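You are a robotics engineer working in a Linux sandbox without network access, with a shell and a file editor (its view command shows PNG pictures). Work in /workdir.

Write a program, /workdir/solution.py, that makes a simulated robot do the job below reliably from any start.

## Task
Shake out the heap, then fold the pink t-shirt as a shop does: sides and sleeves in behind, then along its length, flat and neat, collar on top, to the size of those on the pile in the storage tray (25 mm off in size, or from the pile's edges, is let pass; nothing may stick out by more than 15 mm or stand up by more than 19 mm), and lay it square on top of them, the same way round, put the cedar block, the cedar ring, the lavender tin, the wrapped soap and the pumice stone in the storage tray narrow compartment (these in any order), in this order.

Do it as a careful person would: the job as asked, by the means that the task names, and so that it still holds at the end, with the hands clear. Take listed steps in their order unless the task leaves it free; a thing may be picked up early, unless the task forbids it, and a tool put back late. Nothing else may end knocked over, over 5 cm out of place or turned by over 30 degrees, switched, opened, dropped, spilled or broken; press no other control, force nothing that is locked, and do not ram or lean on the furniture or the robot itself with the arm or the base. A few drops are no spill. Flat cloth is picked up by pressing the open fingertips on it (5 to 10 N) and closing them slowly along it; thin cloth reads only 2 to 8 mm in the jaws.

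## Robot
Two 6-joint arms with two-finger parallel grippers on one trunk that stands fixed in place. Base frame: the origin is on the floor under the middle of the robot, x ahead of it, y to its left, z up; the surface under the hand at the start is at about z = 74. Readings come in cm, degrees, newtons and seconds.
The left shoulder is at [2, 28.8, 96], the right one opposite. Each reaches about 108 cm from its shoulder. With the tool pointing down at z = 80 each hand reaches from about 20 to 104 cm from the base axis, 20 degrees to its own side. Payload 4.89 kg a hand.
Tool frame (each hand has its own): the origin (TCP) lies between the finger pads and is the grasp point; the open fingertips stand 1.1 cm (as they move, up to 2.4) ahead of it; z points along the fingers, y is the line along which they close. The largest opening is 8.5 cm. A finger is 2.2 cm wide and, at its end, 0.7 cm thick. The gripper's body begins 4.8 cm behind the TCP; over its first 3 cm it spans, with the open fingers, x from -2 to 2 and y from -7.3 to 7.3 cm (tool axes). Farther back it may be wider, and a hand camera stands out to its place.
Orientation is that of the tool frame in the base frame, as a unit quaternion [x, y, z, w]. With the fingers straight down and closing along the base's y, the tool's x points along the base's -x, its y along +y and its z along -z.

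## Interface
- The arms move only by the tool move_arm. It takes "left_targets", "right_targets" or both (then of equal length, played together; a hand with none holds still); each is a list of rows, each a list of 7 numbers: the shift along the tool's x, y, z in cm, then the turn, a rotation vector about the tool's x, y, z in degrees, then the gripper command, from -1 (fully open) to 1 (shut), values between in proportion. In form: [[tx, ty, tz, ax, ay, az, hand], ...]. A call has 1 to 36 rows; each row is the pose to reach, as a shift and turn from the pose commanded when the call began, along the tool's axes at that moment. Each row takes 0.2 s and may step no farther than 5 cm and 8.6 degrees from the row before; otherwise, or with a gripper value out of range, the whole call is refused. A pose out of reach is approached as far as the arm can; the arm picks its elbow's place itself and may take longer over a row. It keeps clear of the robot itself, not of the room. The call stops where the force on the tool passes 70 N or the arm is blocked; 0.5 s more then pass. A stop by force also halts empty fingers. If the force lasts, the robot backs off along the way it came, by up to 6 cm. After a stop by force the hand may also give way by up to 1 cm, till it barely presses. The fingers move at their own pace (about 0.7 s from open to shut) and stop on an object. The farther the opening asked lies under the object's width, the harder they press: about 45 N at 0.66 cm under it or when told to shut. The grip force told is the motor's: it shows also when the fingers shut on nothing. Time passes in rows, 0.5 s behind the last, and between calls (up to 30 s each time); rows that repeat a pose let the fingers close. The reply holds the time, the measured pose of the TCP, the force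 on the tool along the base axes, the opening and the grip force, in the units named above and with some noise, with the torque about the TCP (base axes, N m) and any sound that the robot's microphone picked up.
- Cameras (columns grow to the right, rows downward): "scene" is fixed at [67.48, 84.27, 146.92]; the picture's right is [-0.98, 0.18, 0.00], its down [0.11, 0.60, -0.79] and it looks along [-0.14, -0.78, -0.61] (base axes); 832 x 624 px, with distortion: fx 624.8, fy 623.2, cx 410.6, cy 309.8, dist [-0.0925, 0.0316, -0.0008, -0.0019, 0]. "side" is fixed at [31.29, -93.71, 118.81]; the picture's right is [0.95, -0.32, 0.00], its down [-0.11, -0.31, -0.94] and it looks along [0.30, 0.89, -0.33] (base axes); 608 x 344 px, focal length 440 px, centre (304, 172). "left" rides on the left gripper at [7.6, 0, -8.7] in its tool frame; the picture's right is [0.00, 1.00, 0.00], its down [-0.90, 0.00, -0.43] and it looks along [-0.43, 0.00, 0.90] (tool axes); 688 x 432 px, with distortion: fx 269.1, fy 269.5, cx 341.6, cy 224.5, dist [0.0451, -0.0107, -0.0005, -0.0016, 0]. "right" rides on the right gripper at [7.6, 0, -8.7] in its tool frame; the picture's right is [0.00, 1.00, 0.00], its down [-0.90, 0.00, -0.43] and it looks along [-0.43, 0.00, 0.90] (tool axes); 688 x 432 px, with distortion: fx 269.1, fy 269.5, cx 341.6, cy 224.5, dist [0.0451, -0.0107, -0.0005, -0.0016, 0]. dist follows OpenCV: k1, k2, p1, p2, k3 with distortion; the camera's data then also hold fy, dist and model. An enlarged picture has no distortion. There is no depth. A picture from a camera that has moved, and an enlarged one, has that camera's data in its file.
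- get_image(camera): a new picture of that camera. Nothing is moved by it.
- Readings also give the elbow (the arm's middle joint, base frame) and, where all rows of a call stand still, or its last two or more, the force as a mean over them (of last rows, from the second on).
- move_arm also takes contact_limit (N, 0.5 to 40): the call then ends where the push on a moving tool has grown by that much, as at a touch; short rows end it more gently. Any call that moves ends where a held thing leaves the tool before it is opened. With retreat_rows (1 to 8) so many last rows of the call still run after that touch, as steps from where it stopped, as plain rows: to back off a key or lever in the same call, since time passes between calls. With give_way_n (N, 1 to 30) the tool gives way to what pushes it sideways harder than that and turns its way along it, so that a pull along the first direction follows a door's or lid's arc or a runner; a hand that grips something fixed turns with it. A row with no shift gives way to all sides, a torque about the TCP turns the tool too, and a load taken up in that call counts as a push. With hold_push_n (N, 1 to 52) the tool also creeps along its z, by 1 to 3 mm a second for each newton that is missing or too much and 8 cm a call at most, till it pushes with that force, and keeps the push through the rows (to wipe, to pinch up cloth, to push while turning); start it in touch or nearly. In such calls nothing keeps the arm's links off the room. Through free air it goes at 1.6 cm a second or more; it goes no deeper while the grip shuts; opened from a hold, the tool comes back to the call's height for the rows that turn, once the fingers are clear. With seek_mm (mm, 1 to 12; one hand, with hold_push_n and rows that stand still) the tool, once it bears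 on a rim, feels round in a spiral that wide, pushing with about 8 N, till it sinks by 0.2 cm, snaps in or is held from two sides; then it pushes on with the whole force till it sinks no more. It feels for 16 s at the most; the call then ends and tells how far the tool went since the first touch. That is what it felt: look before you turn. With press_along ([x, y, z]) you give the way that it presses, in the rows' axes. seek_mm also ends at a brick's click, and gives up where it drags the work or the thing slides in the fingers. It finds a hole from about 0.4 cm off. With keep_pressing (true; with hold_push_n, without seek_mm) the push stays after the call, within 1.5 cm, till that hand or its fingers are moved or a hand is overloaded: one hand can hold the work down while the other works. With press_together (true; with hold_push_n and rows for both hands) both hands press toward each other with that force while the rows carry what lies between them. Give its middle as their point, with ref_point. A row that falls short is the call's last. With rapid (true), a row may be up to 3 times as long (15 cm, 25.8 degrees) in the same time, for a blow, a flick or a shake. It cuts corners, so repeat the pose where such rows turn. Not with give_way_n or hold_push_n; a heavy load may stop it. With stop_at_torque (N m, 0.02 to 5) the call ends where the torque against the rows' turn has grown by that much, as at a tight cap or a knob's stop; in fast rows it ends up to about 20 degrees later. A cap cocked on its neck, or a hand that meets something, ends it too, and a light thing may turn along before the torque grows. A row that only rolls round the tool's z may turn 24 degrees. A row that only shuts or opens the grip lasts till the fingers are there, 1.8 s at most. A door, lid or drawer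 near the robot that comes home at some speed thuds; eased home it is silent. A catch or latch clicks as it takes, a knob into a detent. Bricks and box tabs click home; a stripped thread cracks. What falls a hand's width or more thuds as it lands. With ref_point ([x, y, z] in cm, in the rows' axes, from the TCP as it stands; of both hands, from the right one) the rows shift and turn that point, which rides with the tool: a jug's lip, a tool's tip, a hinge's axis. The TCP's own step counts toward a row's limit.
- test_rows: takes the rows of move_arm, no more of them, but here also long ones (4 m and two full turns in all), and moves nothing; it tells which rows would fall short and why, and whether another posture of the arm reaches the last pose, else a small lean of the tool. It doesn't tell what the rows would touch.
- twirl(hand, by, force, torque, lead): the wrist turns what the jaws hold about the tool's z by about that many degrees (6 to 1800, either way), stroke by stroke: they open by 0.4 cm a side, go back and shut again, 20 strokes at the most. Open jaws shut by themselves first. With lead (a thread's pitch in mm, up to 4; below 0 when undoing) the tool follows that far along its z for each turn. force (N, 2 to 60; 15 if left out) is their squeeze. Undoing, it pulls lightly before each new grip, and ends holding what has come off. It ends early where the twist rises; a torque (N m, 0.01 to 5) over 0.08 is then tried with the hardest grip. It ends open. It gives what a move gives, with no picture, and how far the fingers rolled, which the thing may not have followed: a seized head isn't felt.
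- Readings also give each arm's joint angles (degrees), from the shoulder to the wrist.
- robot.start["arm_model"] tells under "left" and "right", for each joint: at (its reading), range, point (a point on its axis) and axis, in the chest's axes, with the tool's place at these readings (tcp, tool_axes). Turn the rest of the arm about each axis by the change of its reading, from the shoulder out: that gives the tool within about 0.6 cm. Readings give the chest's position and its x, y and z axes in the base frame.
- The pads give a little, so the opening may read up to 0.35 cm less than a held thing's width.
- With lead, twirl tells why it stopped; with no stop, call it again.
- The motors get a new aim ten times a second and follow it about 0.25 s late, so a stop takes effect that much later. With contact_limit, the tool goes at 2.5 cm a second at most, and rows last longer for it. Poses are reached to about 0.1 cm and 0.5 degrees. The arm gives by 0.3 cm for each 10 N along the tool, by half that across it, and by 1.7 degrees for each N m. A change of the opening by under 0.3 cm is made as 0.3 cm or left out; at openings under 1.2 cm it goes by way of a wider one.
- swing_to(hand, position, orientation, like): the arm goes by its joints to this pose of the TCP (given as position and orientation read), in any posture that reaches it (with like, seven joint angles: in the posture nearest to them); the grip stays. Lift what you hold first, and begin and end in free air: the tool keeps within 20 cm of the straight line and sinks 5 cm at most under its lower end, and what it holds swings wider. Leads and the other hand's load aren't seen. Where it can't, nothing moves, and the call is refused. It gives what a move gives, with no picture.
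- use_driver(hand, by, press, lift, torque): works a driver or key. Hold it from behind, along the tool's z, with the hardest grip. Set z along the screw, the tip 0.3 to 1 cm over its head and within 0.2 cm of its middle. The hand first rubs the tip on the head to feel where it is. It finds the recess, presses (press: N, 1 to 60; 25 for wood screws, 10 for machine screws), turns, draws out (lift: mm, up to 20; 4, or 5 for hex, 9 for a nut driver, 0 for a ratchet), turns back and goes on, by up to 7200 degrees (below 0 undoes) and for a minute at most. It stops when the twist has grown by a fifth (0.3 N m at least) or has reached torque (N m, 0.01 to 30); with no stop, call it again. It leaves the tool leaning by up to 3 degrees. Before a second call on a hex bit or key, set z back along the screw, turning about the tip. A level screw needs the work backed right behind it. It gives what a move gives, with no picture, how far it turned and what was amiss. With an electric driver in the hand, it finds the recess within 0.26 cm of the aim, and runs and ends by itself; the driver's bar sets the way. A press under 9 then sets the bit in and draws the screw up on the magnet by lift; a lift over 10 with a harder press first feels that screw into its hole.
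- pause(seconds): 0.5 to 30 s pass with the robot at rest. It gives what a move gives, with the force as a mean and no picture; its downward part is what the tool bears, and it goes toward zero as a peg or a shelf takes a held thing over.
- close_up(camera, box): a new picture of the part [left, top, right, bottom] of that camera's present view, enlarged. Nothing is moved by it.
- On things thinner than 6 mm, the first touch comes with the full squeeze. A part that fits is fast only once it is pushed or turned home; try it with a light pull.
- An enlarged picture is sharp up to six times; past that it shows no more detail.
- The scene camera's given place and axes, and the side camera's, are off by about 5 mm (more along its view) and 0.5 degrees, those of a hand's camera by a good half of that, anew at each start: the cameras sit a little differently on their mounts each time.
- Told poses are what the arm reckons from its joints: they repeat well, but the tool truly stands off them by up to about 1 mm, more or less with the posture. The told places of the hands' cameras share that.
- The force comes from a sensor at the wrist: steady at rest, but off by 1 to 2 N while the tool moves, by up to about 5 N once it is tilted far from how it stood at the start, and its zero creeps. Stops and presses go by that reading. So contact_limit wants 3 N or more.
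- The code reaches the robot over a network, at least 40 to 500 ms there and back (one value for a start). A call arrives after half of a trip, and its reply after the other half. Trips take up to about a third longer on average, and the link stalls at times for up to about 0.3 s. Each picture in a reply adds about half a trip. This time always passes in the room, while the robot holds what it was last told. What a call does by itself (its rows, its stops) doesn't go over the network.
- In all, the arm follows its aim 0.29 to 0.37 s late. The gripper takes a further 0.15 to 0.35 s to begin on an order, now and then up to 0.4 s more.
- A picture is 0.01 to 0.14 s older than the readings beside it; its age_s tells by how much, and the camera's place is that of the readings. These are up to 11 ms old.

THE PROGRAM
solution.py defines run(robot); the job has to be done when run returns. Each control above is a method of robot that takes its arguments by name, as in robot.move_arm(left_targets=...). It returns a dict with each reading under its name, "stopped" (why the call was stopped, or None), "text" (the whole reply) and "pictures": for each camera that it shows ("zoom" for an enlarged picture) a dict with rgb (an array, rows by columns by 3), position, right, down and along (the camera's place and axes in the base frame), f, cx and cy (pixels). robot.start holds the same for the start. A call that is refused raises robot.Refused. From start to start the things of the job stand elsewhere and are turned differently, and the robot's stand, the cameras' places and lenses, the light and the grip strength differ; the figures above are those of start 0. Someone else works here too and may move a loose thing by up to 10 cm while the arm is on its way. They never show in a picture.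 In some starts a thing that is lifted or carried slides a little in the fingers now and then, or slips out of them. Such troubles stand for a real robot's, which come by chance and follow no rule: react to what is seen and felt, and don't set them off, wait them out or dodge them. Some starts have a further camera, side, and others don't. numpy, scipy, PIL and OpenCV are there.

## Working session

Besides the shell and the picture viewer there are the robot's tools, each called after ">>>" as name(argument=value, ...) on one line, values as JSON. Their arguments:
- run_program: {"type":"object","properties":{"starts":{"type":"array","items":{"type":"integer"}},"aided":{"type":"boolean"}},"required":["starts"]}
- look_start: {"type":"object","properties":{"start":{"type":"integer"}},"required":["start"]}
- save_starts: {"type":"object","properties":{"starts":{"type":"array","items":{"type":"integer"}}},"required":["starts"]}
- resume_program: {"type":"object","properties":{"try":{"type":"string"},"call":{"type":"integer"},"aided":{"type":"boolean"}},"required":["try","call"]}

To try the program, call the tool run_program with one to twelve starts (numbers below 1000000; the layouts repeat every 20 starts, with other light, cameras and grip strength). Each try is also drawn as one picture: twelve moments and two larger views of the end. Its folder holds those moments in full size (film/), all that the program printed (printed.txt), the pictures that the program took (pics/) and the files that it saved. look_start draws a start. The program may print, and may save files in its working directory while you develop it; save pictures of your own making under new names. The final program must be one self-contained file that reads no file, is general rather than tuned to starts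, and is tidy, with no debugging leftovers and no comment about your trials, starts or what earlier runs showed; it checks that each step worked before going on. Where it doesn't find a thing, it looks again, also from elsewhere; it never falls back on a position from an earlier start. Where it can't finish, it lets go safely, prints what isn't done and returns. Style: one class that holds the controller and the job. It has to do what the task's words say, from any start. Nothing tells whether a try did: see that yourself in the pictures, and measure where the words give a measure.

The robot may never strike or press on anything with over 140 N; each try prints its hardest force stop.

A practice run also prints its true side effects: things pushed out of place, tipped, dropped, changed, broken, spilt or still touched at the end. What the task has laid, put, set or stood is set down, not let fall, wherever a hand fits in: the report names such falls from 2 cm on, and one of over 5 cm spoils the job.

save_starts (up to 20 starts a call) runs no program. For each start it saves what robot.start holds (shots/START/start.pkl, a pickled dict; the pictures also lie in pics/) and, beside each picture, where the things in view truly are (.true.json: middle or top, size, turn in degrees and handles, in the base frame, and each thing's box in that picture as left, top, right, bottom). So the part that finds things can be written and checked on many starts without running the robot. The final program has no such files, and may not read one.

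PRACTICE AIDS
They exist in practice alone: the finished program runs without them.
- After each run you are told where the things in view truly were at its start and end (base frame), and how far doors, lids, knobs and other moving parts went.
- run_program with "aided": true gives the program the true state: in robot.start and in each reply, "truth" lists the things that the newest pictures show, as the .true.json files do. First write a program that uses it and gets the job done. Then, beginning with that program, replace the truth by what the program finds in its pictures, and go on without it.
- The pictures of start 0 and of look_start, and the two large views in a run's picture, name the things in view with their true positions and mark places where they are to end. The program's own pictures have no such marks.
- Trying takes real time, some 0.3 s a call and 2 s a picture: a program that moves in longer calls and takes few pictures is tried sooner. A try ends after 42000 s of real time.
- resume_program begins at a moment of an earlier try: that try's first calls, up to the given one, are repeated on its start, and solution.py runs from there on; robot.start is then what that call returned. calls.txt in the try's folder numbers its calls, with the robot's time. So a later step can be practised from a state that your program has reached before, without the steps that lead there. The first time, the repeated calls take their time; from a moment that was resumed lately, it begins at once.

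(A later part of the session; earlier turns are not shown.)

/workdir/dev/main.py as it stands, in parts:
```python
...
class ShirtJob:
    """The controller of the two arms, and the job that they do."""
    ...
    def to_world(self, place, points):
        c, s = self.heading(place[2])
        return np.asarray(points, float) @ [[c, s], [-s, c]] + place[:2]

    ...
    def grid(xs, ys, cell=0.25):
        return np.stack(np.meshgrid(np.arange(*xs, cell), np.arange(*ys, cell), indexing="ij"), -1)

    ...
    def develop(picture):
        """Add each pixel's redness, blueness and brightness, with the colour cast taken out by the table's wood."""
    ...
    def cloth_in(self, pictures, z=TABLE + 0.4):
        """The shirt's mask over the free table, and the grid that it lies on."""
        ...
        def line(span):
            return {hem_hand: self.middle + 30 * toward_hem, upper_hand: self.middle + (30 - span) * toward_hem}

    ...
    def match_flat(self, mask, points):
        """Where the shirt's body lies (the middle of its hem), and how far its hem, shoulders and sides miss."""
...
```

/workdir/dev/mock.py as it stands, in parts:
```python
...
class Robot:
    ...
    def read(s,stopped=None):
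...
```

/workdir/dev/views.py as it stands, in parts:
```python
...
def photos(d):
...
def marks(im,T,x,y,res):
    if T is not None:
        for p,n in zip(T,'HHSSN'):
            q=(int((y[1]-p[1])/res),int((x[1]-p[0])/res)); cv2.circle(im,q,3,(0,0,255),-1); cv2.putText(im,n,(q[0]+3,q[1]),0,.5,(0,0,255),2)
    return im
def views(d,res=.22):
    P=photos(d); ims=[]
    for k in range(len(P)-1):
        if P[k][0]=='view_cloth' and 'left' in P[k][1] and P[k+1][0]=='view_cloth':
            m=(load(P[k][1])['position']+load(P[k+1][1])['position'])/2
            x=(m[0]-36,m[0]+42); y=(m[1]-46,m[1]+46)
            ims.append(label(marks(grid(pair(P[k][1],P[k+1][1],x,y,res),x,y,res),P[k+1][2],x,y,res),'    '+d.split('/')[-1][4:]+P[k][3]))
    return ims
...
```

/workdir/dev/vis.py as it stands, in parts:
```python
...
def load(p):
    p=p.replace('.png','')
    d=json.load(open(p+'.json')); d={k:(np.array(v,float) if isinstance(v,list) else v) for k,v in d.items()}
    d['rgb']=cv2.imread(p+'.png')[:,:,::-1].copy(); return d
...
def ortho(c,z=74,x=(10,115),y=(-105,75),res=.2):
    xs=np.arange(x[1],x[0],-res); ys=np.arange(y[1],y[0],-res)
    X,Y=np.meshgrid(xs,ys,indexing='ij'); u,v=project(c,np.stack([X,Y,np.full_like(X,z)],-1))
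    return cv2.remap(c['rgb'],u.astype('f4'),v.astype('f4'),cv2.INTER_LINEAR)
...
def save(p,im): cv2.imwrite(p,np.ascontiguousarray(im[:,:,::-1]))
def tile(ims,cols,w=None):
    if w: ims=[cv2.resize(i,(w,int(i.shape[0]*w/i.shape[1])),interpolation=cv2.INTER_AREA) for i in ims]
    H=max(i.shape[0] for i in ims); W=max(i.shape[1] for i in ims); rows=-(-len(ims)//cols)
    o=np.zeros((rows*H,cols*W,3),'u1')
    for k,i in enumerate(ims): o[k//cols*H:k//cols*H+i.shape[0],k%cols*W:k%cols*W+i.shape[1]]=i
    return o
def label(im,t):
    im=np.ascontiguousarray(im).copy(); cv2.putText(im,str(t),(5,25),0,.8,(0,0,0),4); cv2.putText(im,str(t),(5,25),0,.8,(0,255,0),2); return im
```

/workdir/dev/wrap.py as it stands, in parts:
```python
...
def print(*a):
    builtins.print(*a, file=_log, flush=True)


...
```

View /workdir/dev/o.png

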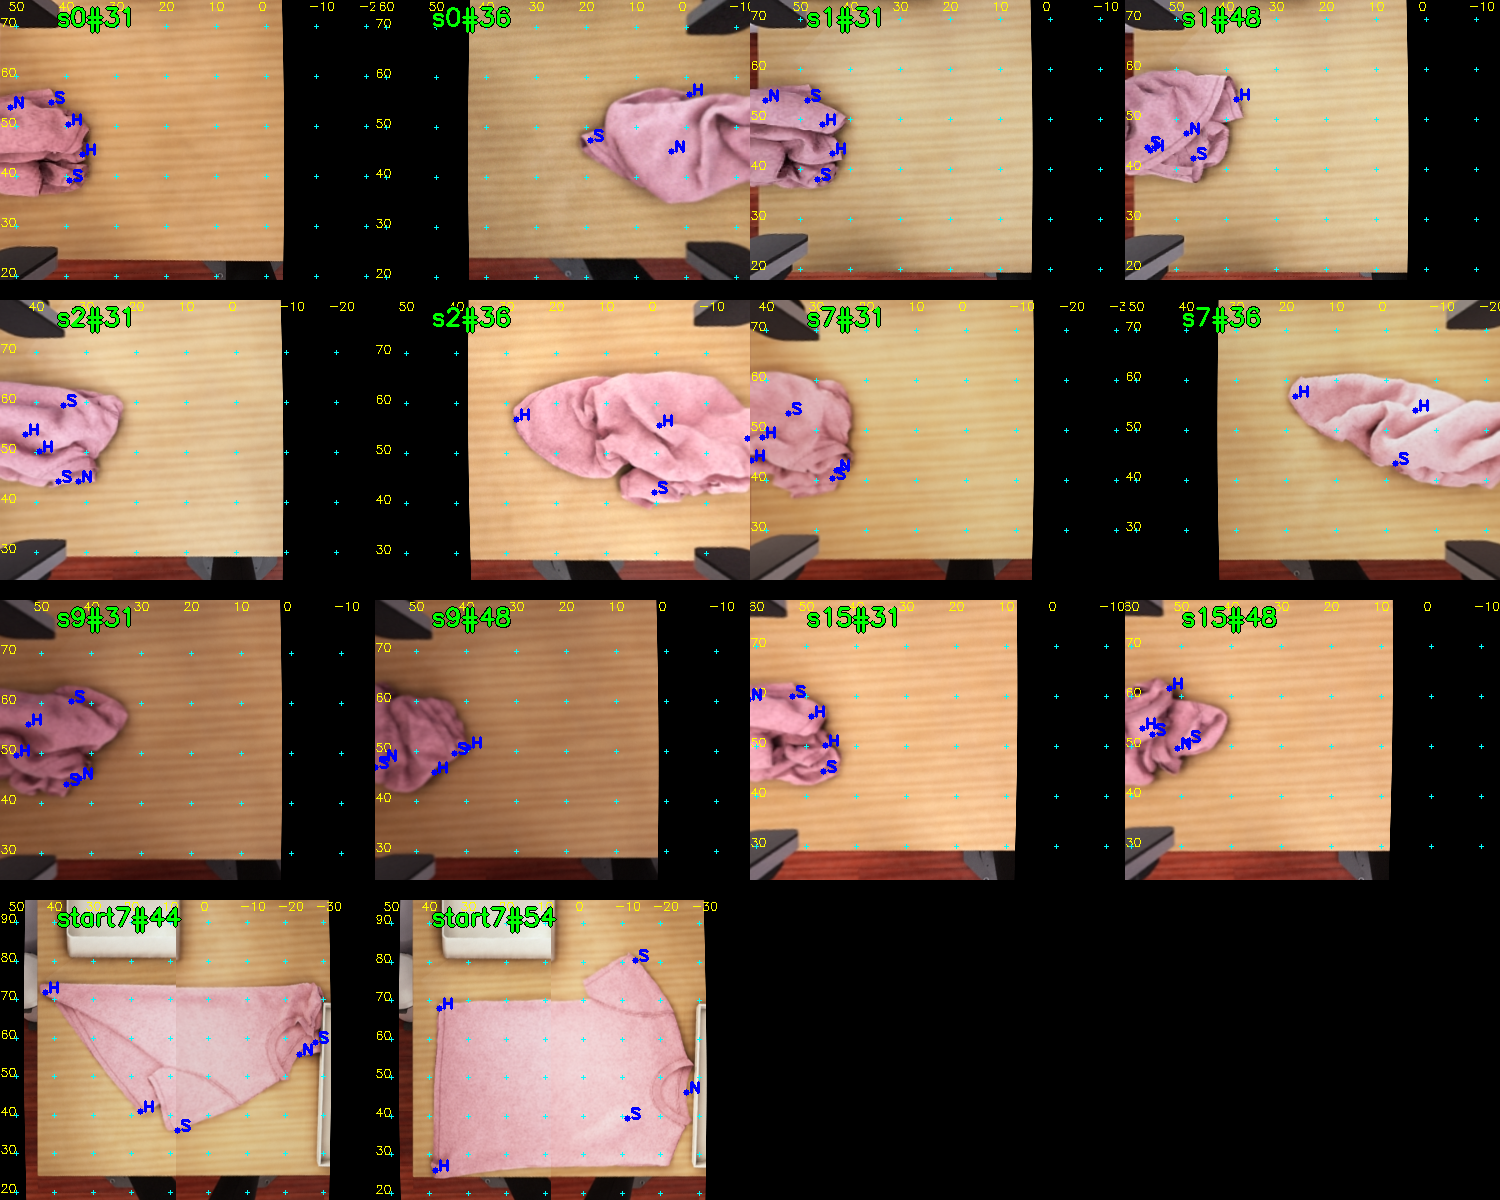

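```bash
cd /workdir
cat > dev/off.py <<'EOF'
"""Offline helpers: a ShirtJob set up from a run's log, and its view_cloth pairs."""
import sys,re; sys.path.insert(0,'/workdir/dev')
from views import *
import importlib, main
class R:
    start={}; Refused=Exception
def job(d):
    J=main.ShirtJob(R()); t=open(d+'/log.txt').read()
    m=re.search(r'^([\d.]+) ([\d.]+) ([\d.]+) \[(.*?)\] \[(.*?)\] \[(.*?)\]',t,re.M)
    J.near,J.far,J.left_edge=map(float,m.groups()[:3])
    J.pile,J.pile_size,J.tray=(np.array(g.split(),float) for g in m.groups()[3:])
    m=re.search(r'> move_tub \(\[(.*?)\]',t); J.tub=np.array(m[1].split(),float) if m else None
    return J
def pairs(d):
    P=photos(d); J=job(d)
    for k in range(len(P)-1):
        if P[k][0]=='view_cloth' and 'left' in P[k][1] and P[k+1][0]=='view_cloth':
            yield J,{h:J.develop(load(p[1])) for h,p in (('left',P[k]),('right',P[k+1]))},P[k+1][2],P[k][3]
def draw(J,pics,mask,points,lines=(),dots=(),T=None,res=.25):
    x=(points[0,0,0],points[-1,0,0]+.25); y=(points[0,0,1],points[0,-1,1]+.25)
    A,B=pics['left'],pics['right']; ia,ib=ortho(A,74.4,x,y,res),ortho(B,74.4,x,y,res)
    c=int((y[1]-(A['position'][1]+B['position'][1])/2)/res); im=ib.copy(); im[:,:c]=ia[:,:c]
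    px=lambda p:(int((y[1]-p[1])/res),int((x[1]-p[0])/res))
    if mask is not None:
        for c in cv2.findContours(mask.astype('u1'),cv2.RETR_LIST,cv2.CHAIN_APPROX_NONE)[0]:
            for q in c[:,0]: cv2.circle(im,px(points[q[1],q[0]]),0,(0,120,0),-1)
    for l in lines:
        for a,b in zip(l[:-1],l[1:]): cv2.line(im,px(a),px(b),(0,0,255),1)
    for p in dots: cv2.circle(im,px(p),4,(255,255,0),-1)
    return marks(im,T,x,y,res)
HALF=[main.HEM,main.HEM_CORNER,main.ARMPIT,main.CUFF,main.SLEEVE_TIP,main.SHOULDER,main.NECK,main.COLLAR_TIP,main.COLLAR_BEND,main.NAPE]
FULL=HALF+[(a,-b) for a,b in HALF[::-1]]
EOF
cat > /tmp/t.py <<'EOF'
from off import *
ims=[]
for s,sel in ((7,(1,2)),(2,(1,2,4,6)),(0,(1,2))):
    for k,(J,pics,T,n) in enumerate(pairs(f'runs/009_start{s}')):
        if k not in sel: continue
        mask,points=J.cloth_in(pics.values()); place,m=J.match_flat(mask,points)
        print(s,n,mask.sum()/16,place.round(1),np.round(m,1))
        ims.append(label(draw(J,pics,mask,points,[J.to_world(place,FULL)],T=T),f'{s}{n}'))
save('dev/o.png',tile(ims,4))
EOF
PYTHONPATH=dev python3 /tmp/t.py
```

```text
Traceback (most recent call last):
  File "/tmp/t.py", line 1, in <module>
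    from off import *
  File "/workdir/dev/off.py", line 3, in <module>
    from views import *
  File "/workdir/dev/views.py", line 3, in <module>
    from vis import *
  File "/workdir/dev/vis.py", line 1, in <module>
    import json, numpy as np, cv2
ModuleNotFoundError: No module named 'cv2'
```

View /workdir/dev/o.png

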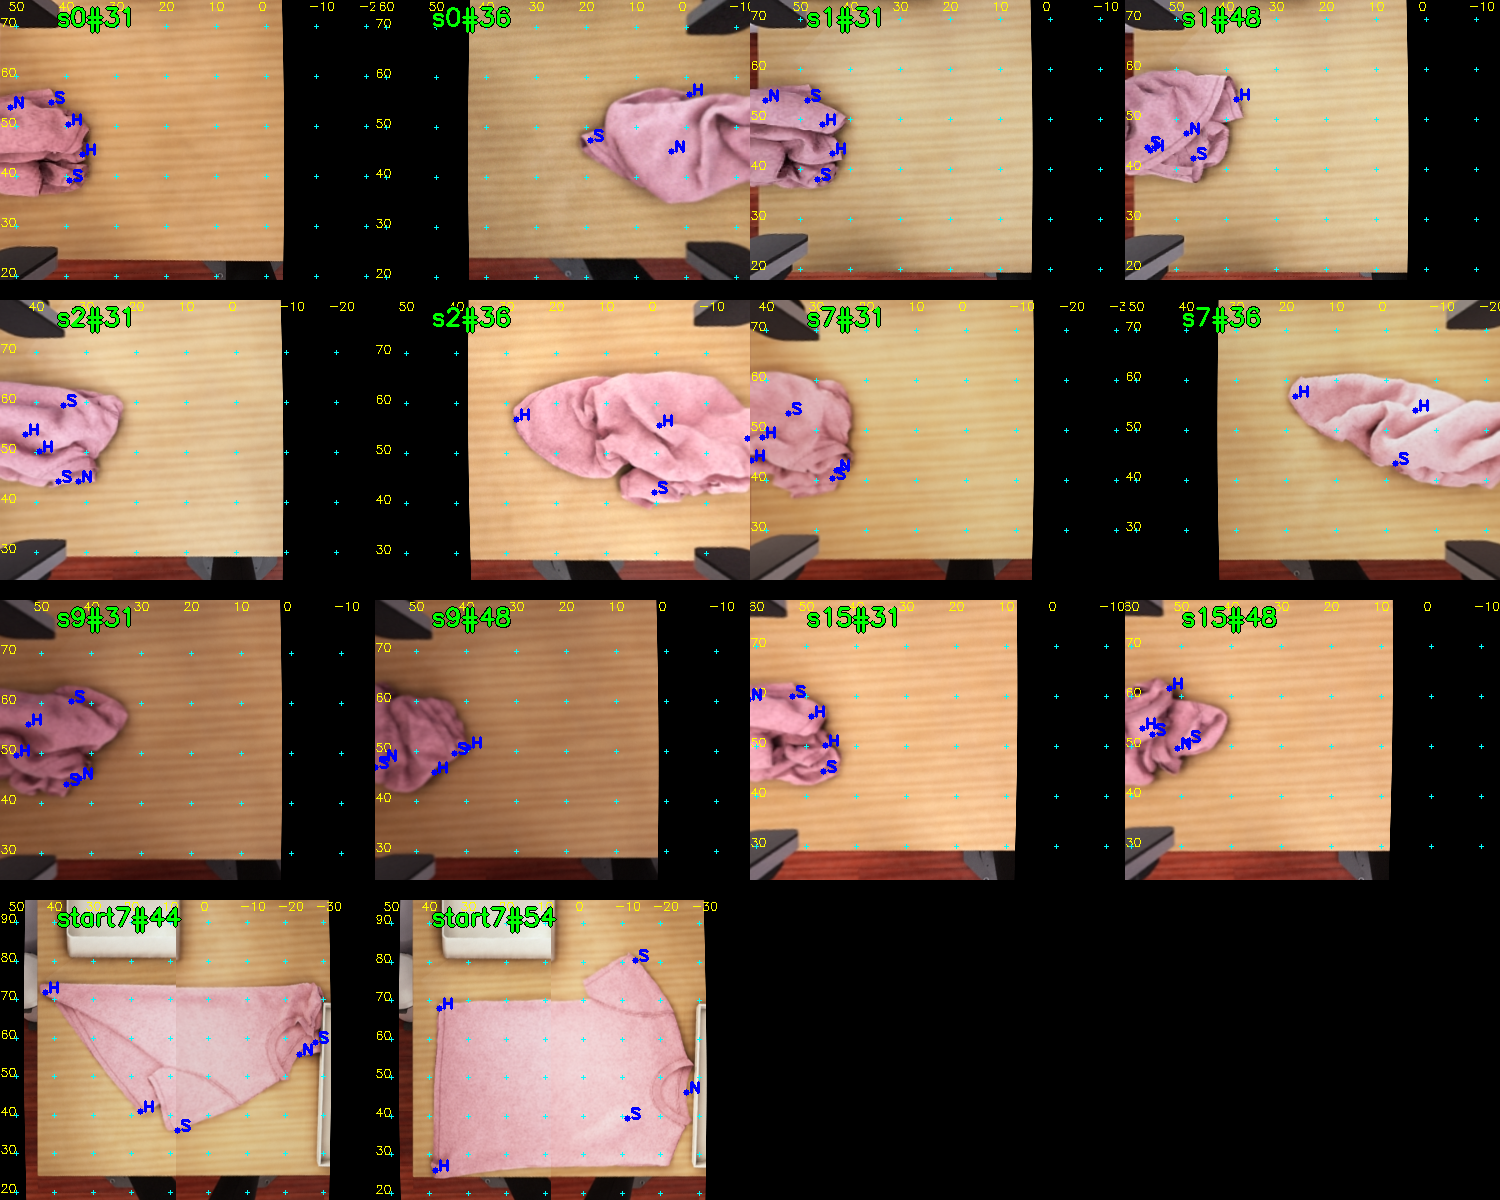

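```bash
cd /workdir; sed -i '1i import sys; sys.path.insert(0,"/workdir/dev")' /tmp/t.py; python3 /tmp/t.py
```

```text
7 #44 1824.25 [ 48.2  32.8 -81. ] [12.5 10.6  2.2]
7 #54 2967.875 [ 51.3 -23.9  90.7] [2.8 1.9 4.6]
2 #44 2026.75 [ 52.6  34.7 -72.2] [6.4 6.4 7.8]
2 #54 3125.25 [ 50.3  39.4 -83.1] [4.5 1.9 2. ]
2 #74 3265.5 [ 52.4  46.9 -83.2] [0.1 2.6 0.2]
2 #94 3338.625 [ 49.9  43.6 -83.8] [4.1 1.  0.5]
0 #44 1484.0 [ 51.5 -10.8  85.3] [13.3 22.   0.2]
0 #54 2332.625 [  54.7   38.  -101.2] [0.8 7.2 3.2]
```

View /workdir/dev/o.png

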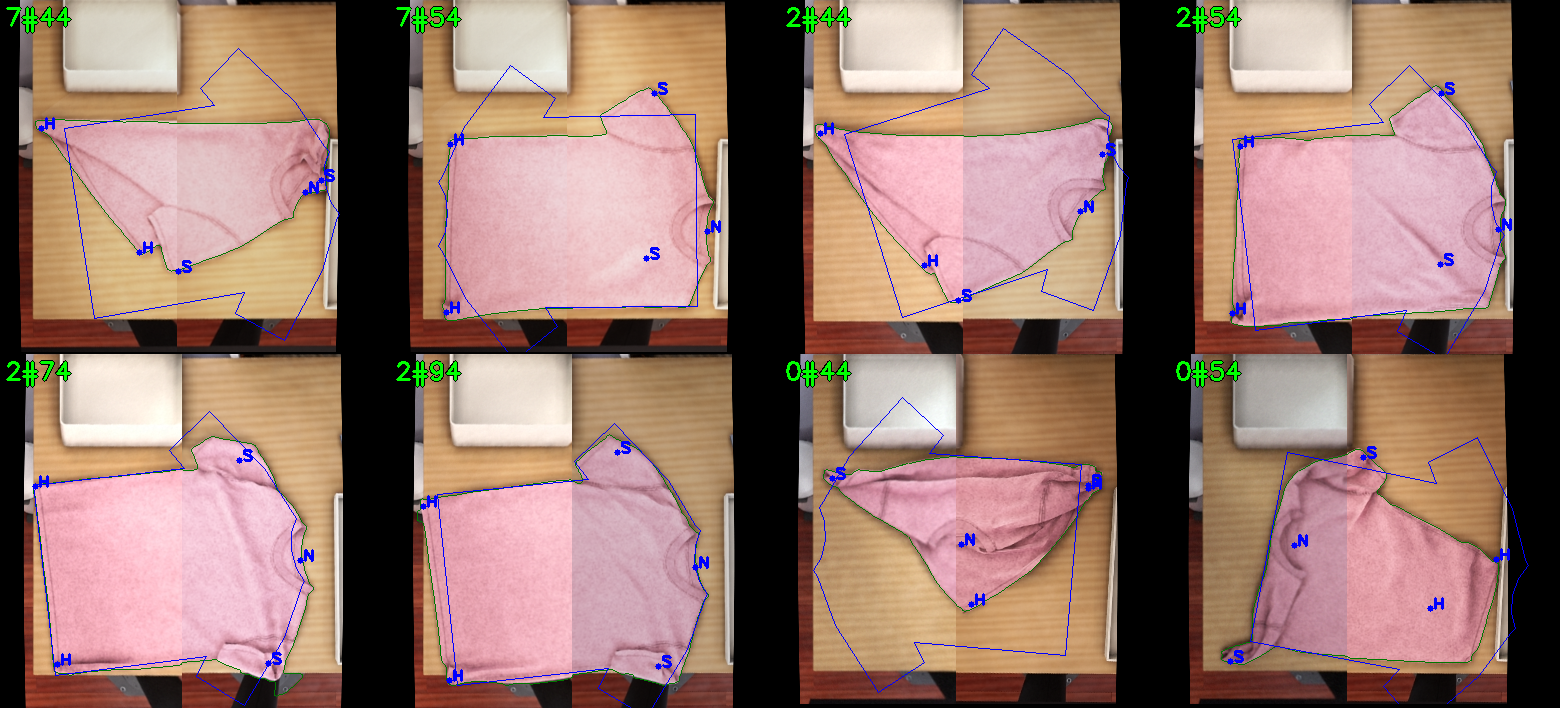

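```bash
cd /workdir; cat > /tmp/t.py <<'EOF'
import sys; sys.path.insert(0,"/workdir/dev")
from off import *
ims=[]
for s,sel in ((7,(2,)),(2,(2,))):
    for k,(J,pics,T,n) in enumerate(pairs(f'runs/009_start{s}')):
        if k not in sel: continue
        mask,points=J.cloth_in(pics.values())
        c=cv2.findContours(mask.astype('u1'),cv2.RETR_EXTERNAL,cv2.CHAIN_APPROX_NONE)[0][0]
        c=cv2.approxPolyDP(c,1.6,True)[:,0]; print([tuple(points[q[1],q[0]].round(1).tolist()) for q in c])
        x=(20,92); y=(-33,47); A,B=pics['left'],pics['right']; res=.1
        ia,ib=ortho(A,74.4,x,y,res),ortho(B,74.4,x,y,res); cc=int((y[1]-10)/res); ib[:,:cc]=ia[:,:cc]
        ims.append(grid(ib,x,y,res,5))
save('dev/o.png',tile(ims,2))
EOF
python3 /tmp/t.py
```

```text
[(24.2, 38.9), (24.0, 36.2), (25.8, 27.4), (27.0, 15.4), (27.2, -21.1), (27.8, -22.1), (33.8, -24.3), (38.8, -27.3), (43.0, -26.3), (47.8, -26.3), (53.8, -28.1), (56.2, -26.3), (69.5, -22.1), (74.8, -18.6), (82.0, -12.3), (81.0, -8.8), (75.2, 0.2), (71.5, -1.3), (70.5, -1.1), (70.0, 2.2), (70.0, 27.9), (69.0, 37.7), (48.8, 38.9), (29.2, 38.9), (28.0, 39.7)]
[(28.2, 42.5), (27.5, 39.8), (27.8, 30.5), (28.5, 28.5), (28.2, 23.5), (29.2, 18.8), (29.2, 13.0), (30.0, 12.3), (31.0, -7.7), (32.0, -15.2), (32.0, -20.7), (32.5, -21.5), (43.0, -24.5), (44.2, -25.7), (51.5, -24.2), (59.2, -25.7), (61.0, -24.2), (73.2, -20.0), (78.0, -17.0), (87.5, -9.0), (87.5, -7.7), (79.5, 3.3), (76.0, 2.0), (75.2, 2.3), (75.2, 14.3), (74.0, 23.0), (74.8, 29.5), (74.0, 40.8), (50.0, 41.5), (39.2, 42.5), (33.0, 42.5), (32.0, 42.0), (29.8, 42.8)]
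```

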